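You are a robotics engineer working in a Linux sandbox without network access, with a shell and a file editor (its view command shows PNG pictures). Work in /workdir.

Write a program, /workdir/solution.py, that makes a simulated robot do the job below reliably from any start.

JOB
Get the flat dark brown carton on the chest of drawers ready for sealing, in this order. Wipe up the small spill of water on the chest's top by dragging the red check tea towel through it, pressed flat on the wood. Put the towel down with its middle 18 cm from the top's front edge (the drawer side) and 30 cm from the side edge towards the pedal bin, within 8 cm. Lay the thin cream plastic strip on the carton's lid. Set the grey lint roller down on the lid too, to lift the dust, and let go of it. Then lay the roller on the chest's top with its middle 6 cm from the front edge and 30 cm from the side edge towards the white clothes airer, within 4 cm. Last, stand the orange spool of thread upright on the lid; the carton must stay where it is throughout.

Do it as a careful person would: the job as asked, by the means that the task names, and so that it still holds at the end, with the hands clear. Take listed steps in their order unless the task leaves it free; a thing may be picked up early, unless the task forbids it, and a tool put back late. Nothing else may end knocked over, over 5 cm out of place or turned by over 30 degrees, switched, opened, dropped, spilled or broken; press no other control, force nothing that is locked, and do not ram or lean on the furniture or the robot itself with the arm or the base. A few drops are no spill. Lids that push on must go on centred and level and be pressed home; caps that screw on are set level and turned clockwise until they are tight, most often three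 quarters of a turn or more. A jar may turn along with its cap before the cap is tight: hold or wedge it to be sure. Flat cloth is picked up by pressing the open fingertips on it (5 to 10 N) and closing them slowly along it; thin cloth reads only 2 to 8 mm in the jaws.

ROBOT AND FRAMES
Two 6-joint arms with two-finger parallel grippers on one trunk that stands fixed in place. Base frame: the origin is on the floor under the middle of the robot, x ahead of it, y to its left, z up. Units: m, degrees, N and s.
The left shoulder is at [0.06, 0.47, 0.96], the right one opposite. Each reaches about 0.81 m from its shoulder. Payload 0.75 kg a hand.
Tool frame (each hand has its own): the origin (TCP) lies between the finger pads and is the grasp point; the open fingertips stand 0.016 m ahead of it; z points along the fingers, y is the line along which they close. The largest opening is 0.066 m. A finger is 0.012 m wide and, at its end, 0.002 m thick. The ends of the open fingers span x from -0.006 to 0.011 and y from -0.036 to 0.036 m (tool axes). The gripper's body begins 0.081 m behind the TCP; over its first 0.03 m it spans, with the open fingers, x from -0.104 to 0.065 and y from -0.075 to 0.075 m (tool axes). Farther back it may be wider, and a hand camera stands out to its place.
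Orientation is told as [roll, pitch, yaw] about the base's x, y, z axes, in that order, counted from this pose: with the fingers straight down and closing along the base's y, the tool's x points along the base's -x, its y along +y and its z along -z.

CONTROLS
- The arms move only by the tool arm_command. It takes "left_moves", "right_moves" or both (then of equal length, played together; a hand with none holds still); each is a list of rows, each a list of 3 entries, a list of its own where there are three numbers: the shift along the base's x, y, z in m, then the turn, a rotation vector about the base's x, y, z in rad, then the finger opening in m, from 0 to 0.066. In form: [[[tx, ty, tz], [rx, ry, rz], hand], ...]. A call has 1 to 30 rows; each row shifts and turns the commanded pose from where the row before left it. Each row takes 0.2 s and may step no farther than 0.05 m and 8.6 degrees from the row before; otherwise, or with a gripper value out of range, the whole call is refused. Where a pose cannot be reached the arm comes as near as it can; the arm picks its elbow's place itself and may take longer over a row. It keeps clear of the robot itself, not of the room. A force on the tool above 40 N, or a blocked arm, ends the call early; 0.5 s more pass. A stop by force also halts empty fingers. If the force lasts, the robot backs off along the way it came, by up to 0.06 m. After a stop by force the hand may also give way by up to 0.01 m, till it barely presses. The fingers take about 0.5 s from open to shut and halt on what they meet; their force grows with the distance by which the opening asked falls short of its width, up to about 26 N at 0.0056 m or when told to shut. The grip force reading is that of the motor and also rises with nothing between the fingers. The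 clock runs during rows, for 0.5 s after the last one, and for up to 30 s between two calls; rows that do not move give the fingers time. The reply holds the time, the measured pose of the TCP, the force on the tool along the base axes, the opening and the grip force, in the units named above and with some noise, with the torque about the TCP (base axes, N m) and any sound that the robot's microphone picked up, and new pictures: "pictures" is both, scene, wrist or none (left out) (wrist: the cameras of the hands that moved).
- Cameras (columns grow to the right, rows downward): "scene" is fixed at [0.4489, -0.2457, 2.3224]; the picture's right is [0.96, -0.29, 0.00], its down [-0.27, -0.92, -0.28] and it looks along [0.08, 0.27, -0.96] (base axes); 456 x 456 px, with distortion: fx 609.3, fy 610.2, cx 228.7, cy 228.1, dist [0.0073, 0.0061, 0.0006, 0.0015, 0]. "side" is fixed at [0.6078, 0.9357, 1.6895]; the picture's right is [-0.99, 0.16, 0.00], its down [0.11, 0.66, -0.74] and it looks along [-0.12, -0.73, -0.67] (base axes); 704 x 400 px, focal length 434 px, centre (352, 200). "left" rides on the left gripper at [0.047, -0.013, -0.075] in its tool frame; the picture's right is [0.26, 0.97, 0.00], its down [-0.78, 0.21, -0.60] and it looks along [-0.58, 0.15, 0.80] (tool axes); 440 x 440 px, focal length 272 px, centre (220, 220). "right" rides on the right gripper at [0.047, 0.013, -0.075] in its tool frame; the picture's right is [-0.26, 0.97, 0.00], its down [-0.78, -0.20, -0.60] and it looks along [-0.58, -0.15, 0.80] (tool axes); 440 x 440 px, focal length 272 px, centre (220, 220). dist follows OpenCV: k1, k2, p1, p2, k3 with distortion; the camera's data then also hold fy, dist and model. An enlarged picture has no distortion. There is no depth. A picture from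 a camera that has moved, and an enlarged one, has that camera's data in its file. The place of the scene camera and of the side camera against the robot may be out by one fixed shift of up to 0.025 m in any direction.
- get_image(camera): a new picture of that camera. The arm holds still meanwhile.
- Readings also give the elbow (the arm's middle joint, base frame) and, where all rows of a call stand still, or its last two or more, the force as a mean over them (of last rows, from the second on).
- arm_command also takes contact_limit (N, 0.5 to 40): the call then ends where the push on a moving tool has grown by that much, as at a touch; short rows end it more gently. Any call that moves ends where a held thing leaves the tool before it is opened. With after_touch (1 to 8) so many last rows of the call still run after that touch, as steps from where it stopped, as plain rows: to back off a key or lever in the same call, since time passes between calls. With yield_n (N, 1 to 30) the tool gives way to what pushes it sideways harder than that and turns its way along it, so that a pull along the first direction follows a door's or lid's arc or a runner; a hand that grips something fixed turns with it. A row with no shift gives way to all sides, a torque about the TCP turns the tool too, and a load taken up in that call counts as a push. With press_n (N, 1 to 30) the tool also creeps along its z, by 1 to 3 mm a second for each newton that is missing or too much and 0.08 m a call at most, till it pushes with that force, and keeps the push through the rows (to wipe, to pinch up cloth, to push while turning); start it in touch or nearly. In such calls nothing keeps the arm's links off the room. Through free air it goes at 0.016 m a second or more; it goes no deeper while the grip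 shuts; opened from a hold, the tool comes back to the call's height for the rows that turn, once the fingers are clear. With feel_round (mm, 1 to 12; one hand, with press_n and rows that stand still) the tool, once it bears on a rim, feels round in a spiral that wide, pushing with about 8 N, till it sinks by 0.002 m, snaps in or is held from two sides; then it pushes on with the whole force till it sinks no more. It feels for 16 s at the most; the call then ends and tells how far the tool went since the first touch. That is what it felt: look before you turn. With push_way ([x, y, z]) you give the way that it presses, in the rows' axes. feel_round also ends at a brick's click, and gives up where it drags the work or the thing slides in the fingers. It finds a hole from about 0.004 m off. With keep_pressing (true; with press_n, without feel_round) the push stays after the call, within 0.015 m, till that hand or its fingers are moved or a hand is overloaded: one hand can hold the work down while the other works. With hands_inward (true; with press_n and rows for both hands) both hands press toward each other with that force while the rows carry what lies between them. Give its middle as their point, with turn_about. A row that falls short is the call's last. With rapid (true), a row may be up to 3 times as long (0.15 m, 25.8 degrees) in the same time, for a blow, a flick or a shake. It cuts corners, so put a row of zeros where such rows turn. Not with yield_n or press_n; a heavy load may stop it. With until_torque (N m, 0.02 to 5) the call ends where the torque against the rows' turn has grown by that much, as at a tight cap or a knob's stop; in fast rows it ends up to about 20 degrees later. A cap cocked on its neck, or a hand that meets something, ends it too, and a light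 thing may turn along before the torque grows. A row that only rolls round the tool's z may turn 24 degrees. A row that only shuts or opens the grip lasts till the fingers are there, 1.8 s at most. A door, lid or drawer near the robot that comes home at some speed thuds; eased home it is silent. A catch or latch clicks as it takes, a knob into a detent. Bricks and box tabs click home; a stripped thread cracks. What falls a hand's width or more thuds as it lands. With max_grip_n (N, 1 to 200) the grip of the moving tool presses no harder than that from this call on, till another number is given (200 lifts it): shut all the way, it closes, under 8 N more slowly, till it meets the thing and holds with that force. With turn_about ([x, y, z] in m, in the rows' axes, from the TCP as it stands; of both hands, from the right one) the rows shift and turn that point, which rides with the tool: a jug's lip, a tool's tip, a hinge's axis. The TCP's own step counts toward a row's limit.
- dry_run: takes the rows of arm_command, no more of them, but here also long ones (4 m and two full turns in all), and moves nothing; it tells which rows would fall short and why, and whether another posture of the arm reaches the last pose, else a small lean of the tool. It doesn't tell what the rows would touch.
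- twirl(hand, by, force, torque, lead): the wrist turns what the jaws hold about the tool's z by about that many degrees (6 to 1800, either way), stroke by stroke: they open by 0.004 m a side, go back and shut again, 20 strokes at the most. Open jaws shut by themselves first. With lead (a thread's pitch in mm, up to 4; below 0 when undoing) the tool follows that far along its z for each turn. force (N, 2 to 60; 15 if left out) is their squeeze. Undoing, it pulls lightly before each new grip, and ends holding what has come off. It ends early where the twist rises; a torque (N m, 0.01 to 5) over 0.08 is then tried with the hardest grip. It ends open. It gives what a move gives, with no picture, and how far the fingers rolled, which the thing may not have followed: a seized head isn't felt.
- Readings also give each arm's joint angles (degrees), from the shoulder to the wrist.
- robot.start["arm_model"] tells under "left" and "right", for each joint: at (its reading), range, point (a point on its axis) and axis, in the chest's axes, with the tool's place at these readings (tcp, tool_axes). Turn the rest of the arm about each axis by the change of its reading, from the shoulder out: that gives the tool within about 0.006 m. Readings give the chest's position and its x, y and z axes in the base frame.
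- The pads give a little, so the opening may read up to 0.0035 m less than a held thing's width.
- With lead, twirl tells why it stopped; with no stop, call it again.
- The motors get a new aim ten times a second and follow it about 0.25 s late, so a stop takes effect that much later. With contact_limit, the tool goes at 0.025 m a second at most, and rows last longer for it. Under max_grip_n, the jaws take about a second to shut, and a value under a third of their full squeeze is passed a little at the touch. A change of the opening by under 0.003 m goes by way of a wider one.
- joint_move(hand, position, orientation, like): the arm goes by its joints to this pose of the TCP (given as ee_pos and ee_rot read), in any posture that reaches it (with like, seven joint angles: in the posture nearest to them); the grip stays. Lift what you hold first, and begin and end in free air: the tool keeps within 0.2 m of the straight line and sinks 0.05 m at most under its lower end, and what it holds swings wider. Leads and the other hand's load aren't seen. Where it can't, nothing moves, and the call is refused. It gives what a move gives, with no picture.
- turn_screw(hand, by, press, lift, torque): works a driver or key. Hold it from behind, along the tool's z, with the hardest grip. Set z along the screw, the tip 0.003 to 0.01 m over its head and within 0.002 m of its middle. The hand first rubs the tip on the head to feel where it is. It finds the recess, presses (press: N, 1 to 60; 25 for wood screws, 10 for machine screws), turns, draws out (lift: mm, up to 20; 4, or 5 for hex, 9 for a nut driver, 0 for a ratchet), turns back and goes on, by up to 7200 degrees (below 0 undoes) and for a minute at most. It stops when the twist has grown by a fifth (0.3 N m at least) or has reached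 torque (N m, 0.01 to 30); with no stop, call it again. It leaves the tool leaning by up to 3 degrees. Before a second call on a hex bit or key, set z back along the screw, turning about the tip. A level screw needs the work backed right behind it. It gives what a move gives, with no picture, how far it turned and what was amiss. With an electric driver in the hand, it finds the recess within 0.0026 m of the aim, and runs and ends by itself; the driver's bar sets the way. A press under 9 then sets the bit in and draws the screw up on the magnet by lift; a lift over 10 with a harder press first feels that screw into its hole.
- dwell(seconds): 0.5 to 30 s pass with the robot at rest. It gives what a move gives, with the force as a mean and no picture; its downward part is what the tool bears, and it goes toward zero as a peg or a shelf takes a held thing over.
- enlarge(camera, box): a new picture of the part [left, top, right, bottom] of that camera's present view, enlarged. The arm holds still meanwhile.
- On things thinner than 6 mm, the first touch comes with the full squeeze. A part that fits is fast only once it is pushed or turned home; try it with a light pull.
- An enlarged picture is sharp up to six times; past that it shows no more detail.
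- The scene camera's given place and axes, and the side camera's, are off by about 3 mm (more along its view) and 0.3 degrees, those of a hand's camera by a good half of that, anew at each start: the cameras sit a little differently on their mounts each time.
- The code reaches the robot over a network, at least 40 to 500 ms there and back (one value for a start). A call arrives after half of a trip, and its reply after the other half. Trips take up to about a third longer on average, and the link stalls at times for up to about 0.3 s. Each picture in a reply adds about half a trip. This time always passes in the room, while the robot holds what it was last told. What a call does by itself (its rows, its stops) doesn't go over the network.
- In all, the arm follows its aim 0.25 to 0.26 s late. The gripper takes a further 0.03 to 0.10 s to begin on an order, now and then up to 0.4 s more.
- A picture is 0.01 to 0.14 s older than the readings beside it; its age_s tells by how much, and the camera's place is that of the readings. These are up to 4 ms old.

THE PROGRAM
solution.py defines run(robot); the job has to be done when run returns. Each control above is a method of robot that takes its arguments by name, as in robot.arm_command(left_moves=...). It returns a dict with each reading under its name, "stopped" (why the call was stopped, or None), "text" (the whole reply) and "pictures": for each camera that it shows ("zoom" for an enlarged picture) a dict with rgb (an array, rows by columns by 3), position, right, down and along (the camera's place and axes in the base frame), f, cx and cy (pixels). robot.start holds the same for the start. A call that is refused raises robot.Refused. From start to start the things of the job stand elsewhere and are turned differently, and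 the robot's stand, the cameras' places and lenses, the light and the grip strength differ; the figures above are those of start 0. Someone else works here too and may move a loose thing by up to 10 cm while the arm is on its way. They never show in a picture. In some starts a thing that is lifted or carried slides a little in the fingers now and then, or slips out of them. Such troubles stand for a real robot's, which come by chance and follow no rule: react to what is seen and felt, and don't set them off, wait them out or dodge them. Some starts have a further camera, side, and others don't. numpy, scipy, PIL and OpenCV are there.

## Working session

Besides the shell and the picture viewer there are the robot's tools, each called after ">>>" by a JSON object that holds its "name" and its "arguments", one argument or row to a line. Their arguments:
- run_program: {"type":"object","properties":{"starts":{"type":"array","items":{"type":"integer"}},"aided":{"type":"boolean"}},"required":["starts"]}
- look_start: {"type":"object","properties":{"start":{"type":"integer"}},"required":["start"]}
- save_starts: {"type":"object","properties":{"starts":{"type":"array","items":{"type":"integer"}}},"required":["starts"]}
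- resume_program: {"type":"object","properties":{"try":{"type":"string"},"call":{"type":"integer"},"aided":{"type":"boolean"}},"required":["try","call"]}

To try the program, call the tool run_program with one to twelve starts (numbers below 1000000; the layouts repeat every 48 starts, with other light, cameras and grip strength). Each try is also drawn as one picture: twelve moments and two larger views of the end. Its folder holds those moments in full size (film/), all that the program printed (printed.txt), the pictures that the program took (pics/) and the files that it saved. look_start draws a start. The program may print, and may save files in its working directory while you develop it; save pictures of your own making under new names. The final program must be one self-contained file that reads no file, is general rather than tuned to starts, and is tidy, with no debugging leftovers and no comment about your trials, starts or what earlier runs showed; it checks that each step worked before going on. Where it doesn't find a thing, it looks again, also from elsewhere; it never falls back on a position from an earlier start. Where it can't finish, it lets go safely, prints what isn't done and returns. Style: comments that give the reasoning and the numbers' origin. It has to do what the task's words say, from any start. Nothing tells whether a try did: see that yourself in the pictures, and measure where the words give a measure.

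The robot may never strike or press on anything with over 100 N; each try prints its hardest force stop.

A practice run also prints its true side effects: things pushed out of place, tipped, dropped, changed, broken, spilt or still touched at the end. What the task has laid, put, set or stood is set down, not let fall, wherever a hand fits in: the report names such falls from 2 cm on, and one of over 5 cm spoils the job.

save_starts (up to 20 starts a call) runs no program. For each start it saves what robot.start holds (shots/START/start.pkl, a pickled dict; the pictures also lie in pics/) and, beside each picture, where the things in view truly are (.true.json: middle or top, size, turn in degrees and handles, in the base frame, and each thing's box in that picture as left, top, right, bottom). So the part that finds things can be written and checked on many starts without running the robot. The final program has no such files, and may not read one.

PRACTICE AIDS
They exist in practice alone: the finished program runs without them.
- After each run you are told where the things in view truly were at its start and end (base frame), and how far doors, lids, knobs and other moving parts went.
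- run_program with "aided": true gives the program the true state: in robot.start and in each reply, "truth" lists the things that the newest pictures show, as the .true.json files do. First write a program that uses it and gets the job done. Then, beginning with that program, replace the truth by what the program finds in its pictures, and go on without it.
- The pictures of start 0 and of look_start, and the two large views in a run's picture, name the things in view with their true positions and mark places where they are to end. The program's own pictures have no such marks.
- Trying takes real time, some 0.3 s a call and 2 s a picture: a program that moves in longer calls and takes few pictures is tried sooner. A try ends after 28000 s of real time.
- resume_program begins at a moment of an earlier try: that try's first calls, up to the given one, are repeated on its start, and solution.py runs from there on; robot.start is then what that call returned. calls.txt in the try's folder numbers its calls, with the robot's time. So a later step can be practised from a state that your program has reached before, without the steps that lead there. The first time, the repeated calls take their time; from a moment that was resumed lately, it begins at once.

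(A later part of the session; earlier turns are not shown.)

```bash
cd /workdir/dev; cat src/30_things.py
```

```text
# ------------------------------------------------------------------ finding the things
def box(length, width, height):
    return grid(*[(-size / 2, size / 2) for size in (length, width, height)])


def rod(start, end, radius):
    """Corners of a cylinder along x."""
    angle = np.radians(np.arange(0, 360, 22.5))
    return np.array([[x, radius * np.cos(a), radius * np.sin(a)] for x in (start, end) for a in angle])


@dataclass
class Part:
    """A convex piece of a thing."""
    corners: np.ndarray
    tint: tuple      # the mix of LIGHT, RED and WARM in which it stands out from wood, lid and floor
    low: tuple       # the range of its colour in light and shade, against the towel's white
    high: tuple


@dataclass(eq=False)
class Kind:
    """A thing's shape, with x along its length, and the ways in which it can rest."""
    name: str
    parts: list
    rests: list      # (height of its middle, its tilt about y, the yaws that look different)
    width: float = 0.0       # between the jaws
    feet: tuple = (0,)       # x of the places that need support
    holds: tuple = (0,)      # x of the places to hold it by, the best first
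    lean: float = 0          # how far the hand may lean about its length
    roomy: float = 0.06      # a safe distance from its feet to an edge

    def resting(self, rest, x, y, floor, yaw):
        height, tilt, _ = self.rests[rest]
        return flat(x, y, floor + height, yaw) @ Pose(np.zeros(3), Rotation.from_euler("y", tilt, True).as_matrix())


STRIP = Kind("strip", [Part(box(0.17, 0.014, 0.012), (1, -4, 0), (-0.5, -0.08, -0.2), (1, 0.04, 0.15))],
             [(0.006, 0, np.arange(0, 180, 4.0))], 0.014, (-0.07, 0.07), (0, 0.02, -0.02, 0.04, -0.04, 0.06, -0.06), 12, 0.03)
# The roller's weight is in its head, so its handle hovers level. It is held there too: by the
# handle, the narrow pads cannot keep it from swinging head down.
ROLLER = Kind("roller", [Part(rod(0.003, 0.104, 0.0255), (1, -4, -1), (-0.9, -0.06, -0.25), (0.5, 0.04, 0.06)),
                         Part(rod(-0.108, 0.0, 0.0135), (0, -4, -3), (-1.4, -0.04, -0.3), (-0.1, 0.06, 0.02))],
              [(0.0255, 0, np.arange(0, 360, 6.0))], 0.051, (0, 0.104), (0.035, 0.02, 0.05), 24)
SPOOL = Kind("spool", [Part(rod(-0.0215, 0.0215, 0.0135), (0.6, -4, 0.8), (-2.5, -3, 0.15), (1, 0, 5))],
             [(0.0215, -90, np.zeros(1)), (0.014, 0, np.arange(0, 180, 15.0))], 0.022, holds=(0.004,))
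BOX = Kind("carton", [Part(box(*CARTON[:2], 0) + UP * CARTON[2] / 2, None, (-1.5, -0.06, -0.08), (-0.4, 0.035, 0.2))],
           [(CARTON[2] / 2, 0, np.arange(0, 180, 3.0))])


def outline(corners, eye, count=40):
    """Evenly spaced points on the outline that a convex piece shows to an eye, and their outward normals."""
    middle = corners.mean(0)
    ray = unit(middle - eye)
    across = np.linalg.svd(ray[None])[2][1:]
    seen = (corners - eye) @ across.T / ((corners - eye) @ ray)[:, None]
    order = cv2.convexHull(seen.astype(np.float32), returnPoints=False)[:, 0]
    start, end = corners[order], corners[np.roll(order, -1)]
    length = np.linalg.norm(seen[np.roll(order, -1)] - seen[order], axis=1) + 1e-9
    at = np.interp((np.arange(count) + 0.5) / count * length.sum(), np.r_[0, np.cumsum(length)], np.arange(len(order) + 1))
    edge = at.astype(int)
    points = start[edge] + (at - edge)[:, None] * (end - start)[edge]
    normals = unit(np.cross((end - start)[edge], points - eye))
    return points, normals * np.sign(np.sum(normals * (points - middle), 1, keepdims=True))


def rim_score(view, kind, pose, shifts, width, hidden=None):
    """How well the thing's outline fits at pose + each shift: 1 where all of it is an edge of the right sense.

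    Only differences of colour count, so this serves in any camera and light. Rim points that
    `hidden` (an image) covers are left out, but more than half must be seen for a full score.
    """
    total = seen = 0
    free = np.float32(np.ones(view.shape) if hidden is None else ~hidden)
    for part in kind.parts:
        points, normals = outline(pose.world(part.corners), view.camera.p, 80 if kind is BOX else 40)
        inside, outside = (view.pixels(shifts[:, None] + points + side * width * normals) for side in (-1, 1))
        step = read(view.colour, inside) - read(view.colour, outside)
        # The lid is lighter than the wood in one place and darker in another: any change counts for it.
        step = np.linalg.norm(step * (1, 5, 2), axis=-1) if part.tint is None else step @ part.tint
        valid = (read(free, inside) > 0.99) & (read(free, outside) > 0.99)
        total = total + np.sum(np.tanh(step / 0.6) * valid, 1)
        seen = seen + valid.mean(1) / len(kind.parts)
    return total / (len(kind.parts) * len(points) * np.maximum(seen, 0.6))


def likeness(view, part, white):
    """An image that is near 1 where the part's colour shows."""
    within = np.minimum(view.colour - white - part.low, part.high - (view.colour - white))
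    return np.prod(ramp(within / (0.2, 0.02, 0.05), -1, 1), -1).astype(np.float32)


def colour_score(view, kind, pose, shifts, images):
    """The share of the thing's inside that has its colour."""
    score = 0
    for part, image in zip(kind.parts, images):
        corners = pose.world(part.corners)
        rim, middle = outline(corners, view.camera.p, 12)[0], corners.mean(0)
        inner = np.vstack([middle + share * (rim - middle) for share in (0.25, 0.65)])
        score = score + view.sample(image, shifts[:, None] + inner).mean(1) / len(images)
    return score


def refine(view, kind, pose, reach, turn, hidden=None, stay=0.0):
    """The best fit within about `reach` and `turn` degrees of pose, and its score.

    A shift of 0.01 m must gain `stay` in score, so that the fit does not drift where the view says little.
    """
    first = pose.p
    pixel = np.linalg.norm(pose.p - view.camera.p) / view.focal
    length = np.linalg.norm(kind.parts[0].corners[:, :2], axis=1).max()
    step = 0.003
    while True:
        shifts = grid(steps(reach, step), steps(reach, step), [0])
        fine = np.degrees(step / length)
        turned = [pose.twisted(np.r_[np.radians(a) * UP, 0, 0, 0]) for a in steps(turn * (pose.R[2, 0] < 0.7), fine)]
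        scores = np.array([rim_score(view, kind, t, shifts, max(step, 1.5 * pixel), hidden) for t in turned])
        drift = np.sum((pose.p + shifts - first) ** 2, 1) / 0.01 ** 2
        which, where = np.unravel_index(np.argmax(scores - stay * drift), scores.shape)
        pose = turned[which].shifted(shifts[where])
        if step < 0.001:
            return pose, scores[which, where]
        reach, turn, step = step, fine, step / 2


def search(view, kind, white, places, hidden=None):
    """The best fit of a thing whose foot is at one of `places`: (pose, score from 0 to 1)."""
    images = [likeness(view, part, white) for part in kind.parts]
    if hidden is not None:
        images = [image * ~hidden for image in images]
    best = []
    for rest, (height, _, yaws) in enumerate(kind.rests if len(places) else ()):
        # The middle of the thing lies on or right beside its first part, which rules out most places at once.
        middles = places + UP * (height + kind.parts[0].corners[:, 2].mean())
        spots = places[view.sample(cv2.dilate(images[0], disc(3)), middles) > 0.5]
        for yaw in yaws if len(spots) else ():
            pose = kind.resting(rest, *spots.mean(0), yaw)
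            shifts = spots - spots.mean(0)
            colour = colour_score(view, kind, pose, shifts, images)
            keep = np.argsort(-colour)[:300]
            score = colour[keep] * rim_score(view, kind, pose, shifts[keep], 0.008 if kind is BOX else 0.004, hidden)
            best.append((score.max(), pose.shifted(shifts[keep[np.argmax(score)]])))
    fits = [(None, 0.0)]
    for _, pose in sorted(best, key=lambda b: -b[0])[:4]:
        pose, score = refine(view, kind, pose, 0.009, 3, hidden)
        fits.append((pose, score * colour_score(view, kind, pose, np.zeros((1, 3)), images)[0]))
    return max(fits, key=lambda fit: fit[1])


def covers(view, corners):
    """The pixels that a convex piece takes up."""
    hull = cv2.convexHull(np.round(view.pixels(corners)).astype(np.int32))
    return cv2.fillConvexPoly(np.zeros(view.shape, np.uint8), hull, 1) > 0


def redness(view):
    """An image that is near 1 on the towel's red lines: red pixels with a much lighter one close by."""
    light = view.colour[..., LIGHT]
    cloth = cv2.dilate(light, disc(6)) > np.percentile(light, 90) - 0.9
    return ramp(view.colour[..., RED] - np.median(view.colour[..., RED]), 0.13, 0.4) * cloth


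def find_towel(view, sheet):
    """The cells of the sheet that the towel covers, and the colour of its white. None if not seen."""
    cells = sheet.points(TOP + 0.002)
    colour, lines = view.sample(view.colour, cells), view.sample(redness(view), cells) > 0.5
    # The lines are up to 0.08 m apart and end at the hem, so closing the gaps gives the cloth.
    pad = round(0.06 / sheet.cell)
    wide = np.pad(cv2.morphologyEx(lines.astype(np.uint8), cv2.MORPH_OPEN, np.ones((2, 2))), pad) > 0
    closed = ndimage.distance_transform_edt(ndimage.distance_transform_edt(~wide) < pad) > pad - 1
    core = biggest(closed[pad:-pad, pad:-pad])
    plain = core & ~grow(lines, 0.006 / sheet.cell)
    if plain.sum() * sheet.cell ** 2 < 0.01:
        return None
    white = np.median(colour[plain], 0)
    # Beyond the outermost lines, the hem is what is light and not the colour of glaring wood.
    pale = (colour[..., LIGHT] > white[LIGHT] - 0.55) & (colour[..., RED] < white[RED] + 0.04)
    cloth = np.uint8(core | grow(core, 0.025 / sheet.cell) & pale)
    cloth = cv2.morphologyEx(cv2.morphologyEx(cloth, cv2.MORPH_CLOSE, disc(2)), cv2.MORPH_OPEN, disc(4))
    return ndimage.binary_fill_holes(biggest(cloth > 0)), white


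def dullness(view, sheet, bare):
    """For each cell, how much less red it is than nearly all the bare wood 0.045 m round it.

    Water greys the wood, by 0.04 under glare and 0.25 elsewhere. Glare, shadows and edges also
    change the colour, but not against all sides of a patch so small.
    """
    colour = view.sample(view.colour, sheet.points(TOP))
    weight = blur(bare, 0.005 / sheet.cell)
    red = blur((colour[..., RED] + colour[..., WARM]) * bare, 0.005 / sheet.cell) / np.maximum(weight, 1e-3)
    angles = np.radians(np.arange(0, 360, 22.5))
    ring = np.array([ndimage.shift(np.where(weight > 0.6, red, np.inf), 0.045 / sheet.cell * np.array([np.cos(a), np.sin(a)]),
                                   order=0, cval=np.inf) for a in angles])
    ring.sort(0)
    return blur(np.where((weight > 0.9) & np.isfinite(ring[8]), np.maximum(ring[1] - red, 0), 0), 0.008 / sheet.cell)
```

```bash
cd /workdir/dev; cat src/50_arm.py src/55_calib.py
```

```text
# ------------------------------------------------------------------ the arms
# From the robot's description and its arm model.
SHOULDER = {"left": np.array([0.06, 0.47, 0.96]), "right": np.array([0.06, -0.47, 0.96])}
UPPER_ARM, FOREARM, HAND = 0.306, 0.30, 0.20
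DOWN = np.diag([-1.0, 1.0, -1.0])          # fingers straight down, closing along y
OPEN, TIP = 0.066, 0.016
# At this height the fingertips pass 0.035 m over the roller lying on the lid, the highest thing there is.
TRAVEL = LID + 0.051 + TIP + 0.035


def tool_axes(yaw, tilt, lean=0):
    """Fingers tilted forward along the heading `yaw`, then leaning sideways about that heading."""
    angles = np.stack(np.broadcast_arrays(yaw, lean, -np.asarray(tilt)), -1)
    return Rotation.from_euler("ZXY", angles, degrees=True).as_matrix() @ DOWN


def heading(vector):
    return np.degrees(np.arctan2(vector[..., 1], vector[..., 0]))


def angle_about(axis, a, b):
    return np.degrees(np.arctan2(np.sum(np.cross(a, b) * axis, -1), np.sum(a * b, -1)))


class Posture:
    """How an arm stands, elbow up, to have its tool at a pose (or at a stack of them)."""

    def __init__(self, side, pose):
        self.shoulder, self.fingers, self.jaws = SHOULDER[side], pose.R[..., 2], pose.R[..., 1]
        self.wrist = pose.p - HAND * self.fingers
        to_wrist = self.wrist - self.shoulder
        self.reach = np.linalg.norm(to_wrist, axis=-1)
        out = unit(to_wrist * (1, 1, 0))
        cosine = (UPPER_ARM ** 2 + self.reach ** 2 - FOREARM ** 2) / (2 * UPPER_ARM * self.reach)
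        rise = (np.arcsin(to_wrist[..., 2] / self.reach) + np.arccos(np.clip(cosine, -1, 1)))[..., None]
        self.elbow = self.shoulder + UPPER_ARM * (np.cos(rise) * out + np.sin(rise) * UP)
        self.forearm = unit(self.wrist - self.elbow)
        self.hinge = np.cross(UP, out)
        self.wrist_hinge = unit(np.cross(self.forearm, self.fingers))

    def cost(self):
        """0 for an easy posture, over 100 for one that the arm cannot take.

        The wrist gets 0.606 m from the shoulder at most, bends 126 degrees and rolls 175. Towards
        full stretch the joints' friction reads as 20 to 30 N, close to the force that stops a call.
        """
        bend = angle_about(self.wrist_hinge, self.forearm, self.fingers)
        twist = np.abs(angle_about(self.forearm, self.hinge, self.wrist_hinge))
        roll = np.abs(angle_about(self.fingers, self.wrist_hinge, self.jaws))
        beyond = (self.reach > 0.596) | (self.reach < 0.2) | (bend > 121) | (bend < 18) | (twist > 110) | (roll > 163)
        return (8 * ramp(self.reach, 0.5, 0.596) ** 3 + (twist / 60) ** 2 + (roll / 130) ** 2
                + 2 * ramp(bend, 108, 121) + 2 * ramp(bend, 40, 18) + 1000 * beyond)

    def errors(self, tcp):
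        """The twist of the tool for a unit of each error: the six joints' zeros, then a shift of the frame.

        The units are the spreads of these errors: the light wrist joints are off by degrees, and
        the scene camera, which sets the frame, by up to 0.025 m.
        """
        axes = np.array([UP, self.hinge, self.hinge, self.forearm, self.wrist_hinge, self.fingers])
        points = np.array([self.shoulder, self.shoulder, self.elbow, self.wrist, self.wrist, self.wrist])
        joints = np.hstack([axes, np.cross(axes, tcp - points)]).T * np.radians([1, 0.6, 0.6, 3, 2, 2.5])
        return np.hstack([joints, np.vstack([np.zeros((3, 3)), np.diag([0.015, 0.015, 0.004])])])


def glide(side, start, end, count):
    """`count` poses on the straight way from start to end, and the cost of the worst posture among them.

    The hand swings about the vertical, so that what it holds stays level, and takes the way round
    that its wrist allows.
    """
    share = np.arange(1, count + 1)[:, None] / count
    turn = Rotation.from_matrix(end.R @ start.R.T).as_quat(canonical=True)
    yaw = 2 * np.degrees(np.arctan2(turn[2], turn[3]))
    rest = Rotation.from_matrix(turn_z(-yaw) @ end.R @ start.R.T).as_rotvec()
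    ways = []
    for swing in [yaw] + [yaw - 360 * np.sign(yaw)] * int(abs(yaw) > 30):
        axes = turn_z(share[:, 0] * swing) @ Rotation.from_rotvec(share * rest).as_matrix() @ start.R
        poses = Pose(start.p + share * (end.p - start.p), axes)
        posture = Posture(side, poses)
        wraps = np.abs(np.diff(angle_about(posture.fingers, posture.wrist_hinge, posture.jaws))) > 180
        cost = posture.cost()
        ways.append((poses, cost.max() + cost.mean() / 10 + 5000 * wraps.any() + abs(swing) / 360))
    return min(ways, key=lambda way: way[1])


def raised(pose, height):
    """The pose drawn back along its fingers until it is at least that high."""
    back = np.maximum(height - pose.p[..., 2], 0) / np.maximum(-pose.R[..., 2, 2], 0.5)
    return pose.shifted(-back[..., None] * pose.R[..., 2])


class Arm:
    """One arm, moved by its true pose.

    Every move is reckoned from where the hand is, not from where it was told to be. The soft joints'
    sag is thus carried along, and their friction can only make a move fall short, which `settle` mends.
    """

    def __init__(self, robot, side):
        self.robot, self.side = robot, side
        self.sightings, self.errors = [], np.zeros(9)
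        self.opening, self.parked, self.white = OPEN, False, None
        self.note(robot.start)

    def note(self, reply):
        self.reply = reply
        axes = Rotation.from_euler("xyz", reply[self.side + "_ee_rot"], degrees=True).as_matrix() @ DOWN
        self.reading = Pose(np.array(reply[self.side + "_ee_pos"], float), axes)
        self.gap = reply[self.side + "_finger_gap"]

    def error(self, pose):
        return Posture(self.side, pose).errors(pose.p) @ self.errors

    @property
    def pose(self):
        return self.reading.twisted(self.error(self.reading))

    def view(self):
        """The hand camera's picture of the last reply, seen from the hand's true pose."""
        return View(self.reply["pictures"][self.side], self.pose @ self.reading.inverse())

    def follow(self, *goals, speed=0.15, opening=None, pause=0, **options):
        """Goes through the goals on straight ways, at `speed` m/s or less. Returns why it stopped early, if it did."""
        last, rows = self.reading, []
        for goal in goals:
            aim = goal.twisted(-self.error(goal.twisted(-self.error(goal))))
            trial = glide(self.side, last, aim, 24)[0]
            turn = Rotation.from_matrix(trial.R[1] @ trial.R[0].T).magnitude() * 24
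            # A row takes 0.2 s and may turn 8.6 degrees.
            count = int(max(np.linalg.norm(aim.p - last.p) / (0.2 * speed), np.degrees(turn) / 7.5)) + 1
            way = glide(self.side, last, aim, count)[0] if count > 3 else glide(self.side, last, aim, 12)[0][12 // count - 1::12 // count]
            for k in range(count):
                rows.append([(way.p[k] - last.p).tolist(), Rotation.from_matrix(way.R[k] @ last.R.T).as_rotvec().tolist()])
                last = way[k]
        rows += [[[0, 0, 0], [0, 0, 0]]] * pause
        openings = np.linspace(self.opening, self.opening if opening is None else opening, len(rows) + 1)[1:]
        rows = [row + [float(gap)] for row, gap in zip(rows, openings)]
        self.opening, self.parked = openings[-1], False
        pictures = options.pop("pictures", "none")
        while rows:
            part, rows = rows[:30], rows[30:]
            self.note(self.robot.arm_command(**{self.side + "_moves": part}, **options,
                                             pictures="none" if rows else pictures))
            dbg('move', self, goals[-1] if goals else None, len(part), options)  #DBG
            if self.reply["stopped"]:
                return self.reply["stopped"]
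        return None

    def settle(self, goal, within, tries=4, **options):
        """Goes to the goal and corrects until the hand is within that distance of it. Tells whether it is."""
        for _ in range(tries):
            self.follow(goal, **options)
            if np.linalg.norm(self.pose.p - goal.p) < within:
                return True
        return False

    def travel(self, goal, **options):
        """Takes the hand up, across above everything on the chest and down along its fingers to the goal."""
        if self.pose.p[2] < TRAVEL - 0.02:
            self.settle(raised(self.pose, TRAVEL + 0.01), 0.02, tries=2)
        over = raised(goal, TRAVEL)
        if over.p[2] > goal.p[2] + 0.01:
            self.follow(over, speed=0.22)
        self.follow(goal, speed=0.22 if over.p[2] <= goal.p[2] + 0.01 else 0.12, **options)

    def park(self):
        """Takes the hand over the robot's own platform, out of the scene camera's way."""
        if not self.parked:
            way = np.sign(SHOULDER[self.side][1])
            self.travel(Pose(np.array([0.1, 0.19 * way, 1.15]), tool_axes(-80 * way, 0)), opening=OPEN)
            self.parked = True

    def learn(self, twist, weight):
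        """Takes in one measured error of the hand's pose, with its information matrix, and refits the arm's errors."""
        self.sightings.append((Posture(self.side, self.reading).errors(self.reading.p), twist, weight))
        normal = np.eye(9) + sum(J.T @ W @ J for J, _, W in self.sightings)
        self.errors = np.linalg.solve(normal, sum(J.T @ W @ x for J, x, W in self.sightings))


# The outside of the hand in tool axes. A finger (y from its inner face) tapers from 0.027 m thick
# to its tip; behind the fingers come the rail, the camera on +x, a bracket on -x and the wrist.
FINGER = np.array([[side * np.interp(z, (-0.054, -0.02, TIP), (0.028, 0.013, 0.006)), np.interp(z, (-0.034, TIP), (0.027, 0.002)), z]
                   for z in np.arange(TIP, -0.06, -0.01) for side in (-1, 1)])
BODY = np.vstack([grid((-0.03, 0.03), steps(0.076, 0.038), (-0.072,)), grid((0.065,), (-0.035, 0, 0.035), (-0.078, -0.11)),
                  grid((-0.104,), (-0.03, 0.03), (-0.10,)), grid((-0.15,), (-0.03, 0.03), (-0.12,)),
                  grid((-0.045, 0.045), (-0.045, 0.045), (-0.14, -0.2))])


def fingers(gap):
    """Points on the outside of both fingers for an opening, or for an array of openings."""
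    one = FINGER + np.asarray(gap)[..., None, None] / 2 * np.array([0, 1, 0])
    return np.concatenate([one, one * (1, -1, 1)], -2)


# ------------------------------------------------------------------ where a hand truly is
def finger_mask(view, arm):
    """The pixels of a hand camera's picture that the hand's own fingers take up."""
    finger = FINGER + (0, arm.gap / 2, 0)
    finger = np.vstack([finger, finger * (1, 0, 1) + (0, arm.gap / 2, 0), grid((-0.03,), (arm.gap / 2, 0.07), (-0.08,))])
    return grow(covers(view, arm.pose.world(finger)) | covers(view, arm.pose.world(finger * (1, -1, 1))), 9)


def correlation(a, b, weight):
    """Weighted correlation along the last axis."""
    weight = weight / (weight.sum(-1, keepdims=True) + 1e-9)
    a, b = (x - np.sum(x * weight, -1, keepdims=True) for x in (a, b))
    return np.sum(a * b * weight, -1) / np.sqrt(np.sum(a * a * weight, -1) * np.sum(b * b * weight, -1) + 1e-9)


class Pattern:
    """The towel's red lines and its hem as the scene camera maps them: a target for the hand cameras."""

    def __init__(self, view, sheet, towel):
        self.sheet, self.cells = sheet, sheet.points(TOP + 0.002)
        self.lines = view.sample(redness(view), self.cells) * towel
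        self.towel, self.near = towel, grow(towel, 0.03 / sheet.cell)

    def sharpness(self, camera, focal):
        """A weight for each cell: the lines are 0.005 m wide, so they fade where a pixel covers more."""
        ray = self.cells - camera.p
        footprint = np.sum(ray * ray, -1) / np.abs(ray[..., 2]) / focal
        return self.near / (1 + (footprint / 0.004) ** 2)

    def rough(self, view, hand, free, red):
        """Twists of the hand that bring the picture near the map, the likeliest first."""
        cells, weight = self.cells[::5, ::5], self.sharpness(view.camera, view.focal)[::5, ::5]
        use = weight > 0
        wanted = [blur(image, 4)[::5, ::5][use] for image in (self.lines, self.towel)]
        light = view.colour[..., LIGHT] - np.percentile(view.colour[..., LIGHT], 95)
        images = np.dstack([blur(red, 6), blur(np.maximum(ramp(light, -1.1, -0.5), red), 3), free])
        twists = grid(*[np.radians(steps(7.5, 2.5))] * 3, steps(0.018, 0.018), steps(0.018, 0.018), [0])
        back = Rotation.from_rotvec(twists[:, :3]).as_matrix()
        seen = view.sample(images, (cells[use] - hand.p - twists[:, None, 3:]) @ back + hand.p)
        score = sum(correlation(seen[..., k], wanted[k], seen[..., 2] * weight[use]) for k in (0, 1))
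        return twists[np.argsort(-score)[:3]]

    def align(self, view, hand, free, red, twist):
        """Gauss-Newton from a rough twist: (twist, information matrix, correlation of picture and map)."""
        prior = np.diag(1 / np.array([0.1] * 3 + [0.03] * 2 + [0.015]) ** 2)
        for sigma in (0.012, 0.012, 0.008, 0.008, 0.005, 0.005, 0.003, 0.003, 0.003):
            true = hand.twisted(twist)
            camera = true @ hand.inverse() @ view.camera
            seen, valid = cv2.split(view.sample(np.dstack([red, free]), hand.world(true.local(self.cells))))
            sigma /= self.sheet.cell
            weight = self.sharpness(camera, view.focal) * valid * blur(valid, sigma) ** 4
            use = weight > 0.02
            if use.sum() < 500:
                return twist, None, 0.0
            seen, wanted = blur(seen * valid, sigma), blur(self.lines * valid, sigma)
            seen *= np.sum(weight * wanted) / (np.sum(weight * seen) + 1e-9)
            # A twist moves each ray; where the ray meets the top, it slides over the map's slope.
            slope = np.dstack(np.gradient((seen + wanted) / 2, self.sheet.cell))[use] @ self.sheet.frame.R[:, :2].T
            ray = self.cells[use] - camera.p
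            slope[:, 2] = -np.sum(slope * ray, 1) / ray[:, 2]
            J = np.hstack([np.cross(self.cells[use] - true.p, slope), slope])
            # Neighbouring cells err together (blur, waves in the cloth), so some 200 count as one.
            weighted = J.T * weight[use] / (200 * np.average((seen - wanted)[use] ** 2, weights=weight[use]))
            twist = twist + np.linalg.solve(weighted @ J + prior, weighted @ (seen - wanted)[use] - prior @ twist)
        return twist, weighted @ J, correlation(seen[use], wanted[use], weight[use])

    def sight(self, arm, blocks):
        """What the arm's newest picture says of its pose: (twist from the reading, information, match from 0 to 1)."""
        view, hand = arm.view(), arm.pose
        hidden = finger_mask(view, arm)
        for corners in blocks:
            if view.camera.local(corners)[:, 2].min() > 0.01:
                hidden |= covers(view, corners)
        free, red = np.float32(~hidden), redness(view)
        starts = [np.zeros(6)] if arm.sightings else self.rough(view, hand, free, red)
        twist, weight, match = max((self.align(view, hand, free, red, start) for start in starts), key=lambda fit: fit[2])
        true = hand.twisted(twist)
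        return np.r_[Rotation.from_matrix(true.R @ arm.reading.R.T).as_rotvec(), true.p - arm.reading.p], weight, match

    def white(self, view):
        """The colour of the cloth between the lines, as a hand's camera has it."""
        colours = view.sample(view.colour, self.cells[self.towel & ~grow(self.lines > 0.3, 4)])
        return np.median(colours[colours[:, LIGHT] > colours[:, LIGHT].max() - 0.5], 0)

    def unmoved(self, view):
        """Whether a new scene picture shows the lines where they were mapped, as far as no arm hides them."""
        lines = view.sample(redness(view), self.cells) * self.near
        return np.sum(lines * grow(self.lines > 0.3, 2)) > 0.7 * np.sum(lines)
```

```bash
cd /workdir/dev; cat src/60_plan.py src/70_eyes.py
```

```text
# ------------------------------------------------------------------ planning
HOVER = 0.09             # the last look is taken from here: the open fingers are then still above the lid
CARRY = LID + 0.04       # a carried thing's underside clears the strip on the lid by more than the arm's sag
IMPOSSIBLE = 300         # costs from here on mean that something cannot be done


def box_distance(points, pose, size):
    """From each point to a box; negative inside it."""
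    out = np.abs(pose.local(points)) - np.asarray(size) / 2
    return np.linalg.norm(np.maximum(out, 0), axis=-1) + np.minimum(out.max(-1), 0)


def cramp(distance, roomy=0.02):
    """The cost of coming this near to something. The hands are placed to about 0.003 m."""
    return 8 * ramp(distance, roomy, 0.003) ** 2 + 1000 * (distance < 0.003)


def boxes_of(kind, pose):
    """A box round each part of a thing."""
    ends = [(part.corners.min(0), part.corners.max(0)) for part in kind.parts]
    return [(pose.shifted(pose.R @ (low + high) / 2), high - low) for low, high in ends]


def skin(kind):
    """Points along the long edges of a thing's boxes."""
    ends = [(part.corners.min(0), part.corners.max(0)) for part in kind.parts]
    return np.vstack([grid(np.linspace(low[0], high[0], 7), (low[1], high[1]), (low[2], high[2])) for low, high in ends])


@dataclass
class Spots:
    """Poses that a thing could be put in, and the cost of each."""
    poses: Pose
    cost: np.ndarray

    def plus(self, cost):
        possible = self.cost + cost < IMPOSSIBLE
        return Spots(self.poses[possible], (self.cost + cost)[possible])

    def off(self, point):
        return np.linalg.norm((self.poses.p - point)[:, :2], axis=1)


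class Room:
    """What is known of the chest and the things on it."""

    def __init__(self, chest):
        self.chest = chest
        self.sheet = Sheet(chest, (0, -CHEST[1] / 2), (CHEST[0], CHEST[1] / 2), 0.002)
        self.top = chest.shifted(chest.R[:, 0] * CHEST[0] / 2)
        self.carton = self.towel = None
        self.things = {}

    def at(self, place, height=TOP):
        """A point given by its distance from the front edge and to the left of the middle."""
        return self.chest.world(np.r_[place, height - TOP])

    def on_lid(self, pose):
        return pose.p[..., 2] > LID

    def margin(self, kind, poses, lid):
        """How far inside the lid's edges, or the top's, the thing's feet are."""
        frame, size = (self.carton, CARTON[:2]) if lid else (self.top, CHEST)
        feet = frame.local(poses.world(np.outer(kind.feet, (1, 0, 0))))
        return (size / 2 - np.abs(feet[..., :2])).min((-1, -2))

    def obstacles(self, but, lid):
        """Boxes for all that stands up from the top (or from the lid), apart from one thing."""
        wall = self.top.shifted(self.top.R[:, 0] * (CHEST[0] / 2 + 0.5)), (1, 3, 3)
        airer = self.top.shifted(-self.top.R[:, 1] * (CHEST[1] / 2 + 0.65)), (CHEST[0], 1, 3)   # it stands over 0.15 m off
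        things = [b for kind, pose in self.things.items() if kind is not but for b in boxes_of(kind, pose)]
        return [wall, airer] + things + ([] if lid else [(self.carton, CARTON)])

    def distance(self, points, but, lid):
        return np.min([box_distance(points, *b).min(-1) for b in self.obstacles(but, lid)], 0)

    def hand_cost(self, hands, gap, but, lid):
        """For the room that the hand has at these poses. The fingers may come down to the surface, the rest may not."""
        body = hands.world(BODY)
        below = [(self.carton, CARTON), (self.top.shifted(-UP / 2), np.r_[CHEST, 1])]
        room = np.min([box_distance(body, *b).min(-1) for b in below + self.obstacles(but, lid)], 0)
        return np.maximum(cramp(room - 0.004), cramp(self.distance(hands.world(fingers(gap)), but, lid)))

    def spots(self, kind, frame, along, across, turn, lid):
        """The poses in which the thing has support and room, on a grid of places and yaws."""
        x, y, yaw = grid(along, across, np.arange(0, 360, turn)).T
        x, y, _ = frame.world(np.c_[x, y, 0 * x]).T
        poses = kind.resting(0, x, y, LID if lid else TOP, yaw + frame.yaw)
        margin = self.margin(kind, poses, lid)
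        return Spots(poses, 6 * ramp(margin, kind.roomy, 0.018) ** 2 + 1000 * (margin < 0.02)).plus(
            cramp(self.distance(poses.world(skin(kind)), kind, lid), 0.025))

    def lid_spots(self, kind):
        spots = self.spots(kind, self.carton, steps(0.15, 0.015), steps(0.075, 0.015), 15, True)
        return spots.plus(6 * spots.off(self.carton.p))

    def goal_spots(self):
        """For the roller: near the goal, with its head on bare wood. Half of the tolerance is left for errors."""
        spots = self.spots(ROLLER, self.chest, *(g + steps(0.02, 0.005) for g in ROLLER_GOAL), 10, False)
        off = spots.off(self.at(ROLLER_GOAL))
        bare = ndimage.distance_transform_edt(~self.towel) * self.sheet.cell
        bare = self.sheet.sample(bare, spots.poses.world(np.outer(np.linspace(*ROLLER.feet, 5), (1, 0, 0)))).min(1)
        return spots.plus(3 * (off / 0.02) ** 2 + 1000 * (off > 0.021) + 25 * ramp(bare, 0.025, 0) ** 2)

    def relay_spots(self, kind):
        """Places on the top where a thing can wait for a new grasp. The roller's goal is not among them."""
        spots = self.spots(kind, self.chest, np.arange(0.05, 0.2, 0.02), steps(0.36, 0.02), 15, False)
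        return spots.plus(1000 * (spots.off(self.at(ROLLER_GOAL)) < ROLLER_WITHIN + 0.03))


@dataclass
class Plan:
    side: str
    grip: Pose        # of the hand in the thing's axes
    gap: float
    target: Pose
    cost: float


def lifted(hands, things, kind):
    """The hands raised straight up until the things that they hold are at the height for carrying."""
    return hands.shifted((CARRY - things.world(skin(kind))[..., 2].min(-1))[..., None] * UP)


def grasps(room, kind):
    """Poses for the hand that close across the thing, with an opening and a cost for each."""
    thing = room.things[kind]
    lid, upright = room.on_lid(thing), thing.R[2, 0] > 0.7
    if upright:
        yaws, tilts, leans = np.arange(0, 360, 15), steps(50, 10), [0]
    else:
        yaws, tilts, leans = thing.yaw + np.array([0, 180]), steps(55, 5), steps(kind.lean, max(kind.lean / 3, 1))
    gaps = np.minimum(kind.width + np.array([0.04, 0.028, 0.02, 0.014]), OPEN)
    yaw, tilt, lean, hold, gap = grid(yaws, tilts, leans, kind.holds, gaps).T
    hands = Pose(thing.world(np.outer(hold, (1, 0, 0))), tool_axes(yaw, tilt, lean))
    # On a low thing the fingertips reach the surface before the thing is level with the grasp point.
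    lowest = hands.world(fingers(gap))[..., 2].min(-1)
    hands = raised(hands, hands.p[:, 2] + (LID if lid else TOP) + 0.001 - lowest)
    cost = ((tilt / 35) ** 2 + 2 * (lean / max(kind.lean, 1)) ** 2 + ((hold - kind.holds[0]) / 0.04) ** 2
            + 2.5 * ((gaps[0] - gap) / 0.026) ** 2)
    ways = [0 * UP, 0.025 * UP, -0.025 * hands.R[..., 2], -0.05 * hands.R[..., 2]]
    cost = cost + np.max([room.hand_cost(hands.shifted(way), gap, kind, lid) for way in ways], 0)
    best = np.arange(0, len(cost), len(gaps)) + cost.reshape(-1, len(gaps)).argmin(1)
    best = best[cost[best] < IMPOSSIBLE]
    return hands[best], gap[best], cost[best]


def posture_cost(side, hands, things, kind):
    """For the worst posture among those of going down to a thing, of holding it there and of lifting it."""
    stations = (hands, 1), (lifted(hands, things, kind), 0.8), (raised(hands, TRAVEL), 0.4)
    return np.max([Posture(side, station).cost() * weight for station, weight in stations], 0)


def with_sequel(kind, spots, later):
    """The spots, each with the added cost of taking the thing on from there to the best of the later ones.

    This is a rough look ahead: it weighs the arms' postures, not the room round the hand.
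    """
    yaw, tilt, lean = grid((0, 180), steps(48, 16), (-kind.lean, 0, kind.lean)).T
    grips = Pose(np.tile([kind.holds[0], 0, 0], (len(yaw), 1)), tool_axes(yaw, tilt, lean))
    grips = kind.resting(0, 0, 0, -kind.rests[0][0], 0).inverse() @ grips
    onward = []
    for side in SHOULDER:
        start, end = (posture_cost(side, s.poses[:, None] @ grips, s.poses[:, None], kind) for s in (spots, later))
        onward.append(np.min(start + (tilt / 35) ** 2 + np.min(end + later.cost[:, None], 0, initial=1000), 1))
    return spots.plus(np.minimum(np.min(onward, 0), 60))


def plan_move(room, kind, spots):
    """The cheapest way for one hand to take the thing to one of the spots; None if there is none."""
    thing = room.things[kind]
    targets, target_cost = spots.poses, spots.cost
    hands, gaps, grasp_cost = grasps(room, kind)
    plans = []
    for side in SHOULDER if len(target_cost) and len(gaps) else ():
        pick_cost = grasp_cost + posture_cost(side, hands, thing, kind)
        able = np.argsort(pick_cost)[:min(500, np.sum(pick_cost < IMPOSSIBLE))]
        if not len(able):
            continue
        grips = thing.inverse() @ hands[able]
        # All pairs of grasp and spot are first ranked by the reach alone, which is quick.
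        wrists = targets.world(grips.p - HAND * grips.R[..., 2]) + 0.04 * UP
        reach = np.linalg.norm(wrists - SHOULDER[side], axis=-1)
        steep = 1000 * (targets.R[:, 2] @ grips.R[..., 2].T > -0.5)
        rough = target_cost[:, None] + pick_cost[able] + 8 * ramp(reach, 0.5, 0.596) ** 3 + 1000 * (reach > 0.596) + steep
        t, g = np.unravel_index(np.argsort(rough, axis=None)[:4000], rough.shape)
        places = targets[t] @ grips[g]
        cost = (target_cost[t] + pick_cost[able[g]] + posture_cost(side, places, targets[t], kind)
                + room.hand_cost(places, gaps[able[g]], kind, room.on_lid(targets[0])))
        for k in np.argsort(cost)[:30]:
            way = glide(side, lifted(hands[able[g[k]]], thing, kind), lifted(places[k], targets[t[k]], kind), 16)[1]
            plans.append(Plan(side, grips[g[k]], gaps[able[g[k]]], targets[t[k]], cost[k] + way * 0.6))
    return min((plan for plan in plans if plan.cost < IMPOSSIBLE), key=lambda plan: plan.cost, default=None)


def plan_drag(room, places, turns):
    """A hand, and its poses, for pressing on the towel at these places while turning by these angles."""
    ways = []
    yaws, tilts = np.arange(0, 360, 10), np.arange(0, 55, 5)
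    for side in SHOULDER:
        costs, stations = [], []
        for place, turn in zip(places, turns):
            yaw, tilt = grid(yaws + turn, tilts).T
            hands = Pose(np.tile(room.at(place), (len(yaw), 1)), tool_axes(yaw, tilt))
            hands = hands.shifted((TOP - hands.world(fingers(0.0))[..., 2].min(-1))[:, None] * UP)
            cost = (np.maximum(Posture(side, hands).cost(), 0.4 * Posture(side, raised(hands, TRAVEL)).cost()) + (tilt / 35) ** 2
                    + room.hand_cost(hands, 0.0 if stations else OPEN, None, False)).reshape(len(yaws), -1)
            costs.append(cost.min(1))
            stations.append(hands[np.arange(len(yaws)) * len(tilts) + cost.argmin(1)])
        cost = np.max(costs, 0) + np.mean(costs, 0)
        ways.append((cost.min(), side, [station[cost.argmin()] for station in stations]))
    cost, side, stations = min(ways, key=lambda way: way[0])
    return (side, stations) if cost < IMPOSSIBLE else None


def plan_look(side, point, turn, tilt):
    """A pose above everything from which the hand's camera sees the point, as steeply as the arm allows.

    The camera looks 37 degrees further ahead than the fingers point.
    """
    x, y, z = grid(np.arange(0.2, 0.6, 0.02), steps(0.8, 0.02), (TRAVEL, TRAVEL + 0.04)).T
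    sight = point - np.c_[x, y, z + 0.075]
    slant = np.degrees(np.arctan2(np.linalg.norm(sight[:, :2], axis=1), -sight[:, 2]))
    out = heading(np.c_[x, y] - SHOULDER[side][:2])
    hands = Pose(np.c_[x, y, z], tool_axes(heading(sight) + turn, tilt))
    aside = (heading(sight) - out + 180) % 360 - 180
    cost = Posture(side, hands).cost() + ((slant - 25 - tilt) / 15) ** 2 + (aside / 90) ** 2 + 1000 * (x > point[0])
    return hands[np.argmin(cost)]


# ------------------------------------------------------------------ looking
SEEN = 0.25      # a thing in view scores 0.35 to 0.9, anything else under 0.2


class Eyes:
    """Keeps the room up to date from the cameras."""

    def __init__(self, robot, arms):
        self.robot, self.arms = robot, arms
        self.room = self.move = self.scene = self.white = None

    def zoom(self, point, half):
        """An enlarged scene picture that reaches `half` m to all sides of a point."""
        size = self.scene.shape[0]
        reach = min(half * self.scene.focal / self.scene.camera.local(point)[2], size / 2)
        x, y = np.clip(self.scene.pixels(point), reach, size - reach)
        frame = [int(v) for v in (x - reach, y - reach, x + reach, y + reach)]
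        return View(self.robot.enlarge(camera="scene", box=frame)["pictures"]["zoom"], self.move)

    def survey(self):
        """Takes both hands out of the way and finds the towel, the carton and the three things."""
        for arm in self.arms.values():
            arm.park()
        for _ in range(3):
            picture = self.robot.get_image(camera="scene")["pictures"]["scene"]
            if self.room is None:
                found = find_chest(picture)
                if found is None:
                    continue
                self.room, self.move = Room(found[0]), found[1]
            self.scene = View(picture, self.move)
            towel = find_towel(self.scene, self.room.sheet)
            if towel is not None:
                self.room.towel, self.white = towel
                if self.find_carton():
                    break
        else:
            raise GiveUp("the chest with the towel and the carton is not to be seen")
        for kind in (ROLLER, SPOOL, STRIP):
            self.find(kind)
        dbg('survey', self)  #DBG

    def find_carton(self):
        room = self.room
        pose, score = (None, 0) if room.carton is None else refine(self.scene, BOX, room.carton, 0.006, 1)
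        if score < 0.5:
            pose, score = search(self.scene, BOX, self.white, room.sheet.points(TOP)[::4, ::4].reshape(-1, 3))
        if score > SEEN:
            room.carton = pose
        return score > SEEN

    def places(self, view, kind):
        """Where on the top and the lid a camera could see the thing."""
        room = self.room
        places = room.sheet.points(TOP)[::2, ::2].reshape(-1, 3)
        on_lid = np.all(np.abs(room.carton.local(places)[:, :2]) < CARTON[:2] / 2, 1)
        behind = view.sample(covers(view, room.carton.world(box(*CARTON))), places + UP * 2 * kind.rests[0][0]) > 0.5
        return np.vstack([places[~on_lid & ~behind], places[on_lid] + UP * CARTON[2]])

    def others(self, view, kind):
        """The pixels that belong to the other things."""
        masks = [covers(view, pose.world(part.corners)) for other, pose in self.room.things.items()
                 if other is not kind for part in other.parts]
        return np.any(masks + [np.zeros(view.shape, bool)], 0)

    def find(self, kind):
        """Looks for the thing where it should be, then everywhere; a close-up settles its pose."""
        room, last = self.room, self.room.things.pop(kind, None)
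        places = self.places(self.scene, kind)
        # The towel's own stripes pass for a pale thing, so on the towel is the last place to look.
        cloth = (room.sheet.sample(grow(room.towel, 1), places) > 0.5) & (places[:, 2] < LID - 0.01)
        near = np.zeros(len(places), bool) if last is None else np.linalg.norm((places - last.p)[:, :2], axis=1) < 0.025
        for among, enough in ((near, 0.45), (~cloth, SEEN), (cloth, SEEN)):
            pose, score = search(self.scene, kind, self.white, places[among], self.others(self.scene, kind))
            if score > 0.7 * enough:
                view = self.zoom(pose.p, 0.07 if kind is SPOOL else 0.14)
                close = np.linalg.norm((places - pose.p)[:, :2], axis=1) < 0.025
                pose, score = search(view, kind, self.white, places[close], self.others(view, kind))
                dbg('find', self, kind, pose, score)  #DBG
                if score > enough:
                    room.things[kind] = pose
                    return

    def blocks(self):
        """The corners of the carton and of each part of each thing."""
        return [self.room.carton.world(box(*CARTON))] + [
            pose.world(part.corners) for kind, pose in self.room.things.items() for part in kind.parts]

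    def towel_middle(self):
        return self.room.sheet.flat[self.room.towel].mean(0)

    def wet(self, view, hidden=None):
        """The dullness of the bare wood that a camera sees."""
        sheet = self.room.sheet
        hidden = np.zeros(view.shape, bool) if hidden is None else hidden
        for corners in self.blocks():
            if view.camera.local(corners)[:, 2].min() > 0.01:
                hidden = hidden | covers(view, corners)
        # The towel's pale hem is found to about 0.01 m.
        covered = grow(self.room.towel, 0.01 / sheet.cell) | (view.sample(~hidden, sheet.points(TOP)) < 0.99)
        return dullness(view, sheet, ~grow(np.pad(covered[1:-1, 1:-1], 1, constant_values=True), 0.008 / sheet.cell))

    def calibrate(self, side):
        """Lets the hand look at the towel from three postures, once. False if the towel is not as mapped."""
        arm, room = self.arms[side], self.room
        if arm.sightings:
            return True
        middle = room.at(self.towel_middle())
        pattern = Pattern(self.zoom(middle, 0.3), room.sheet, room.towel)
        for turn, tilt in ((-15, 0), (0, 30), (15, 10)):
            arm.travel(plan_look(side, middle, turn, tilt), pause=1, pictures="both")
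            twist, weight, match = pattern.sight(arm, self.blocks())
            still = pattern.unmoved(View(arm.reply["pictures"]["scene"], self.move))
            dbg('sight', arm, twist, match, still)  #DBG
            # A good fit correlates by 0.7 to 0.99. Sag and play, which no constant error of a
            # joint explains, add some 0.3 degrees and 0.0015 m to its uncertainty.
            if match > 0.55 and still:
                play = np.diag(np.r_[[np.radians(0.3)] * 3, [0.0015] * 3] ** 2)
                arm.learn(twist, np.linalg.inv(np.linalg.inv(weight + np.eye(6)) + play))
                arm.white = pattern.white(arm.view())
            elif not still:
                break
        dbg('calibrated', arm)  #DBG
        return bool(arm.sightings) and still
```

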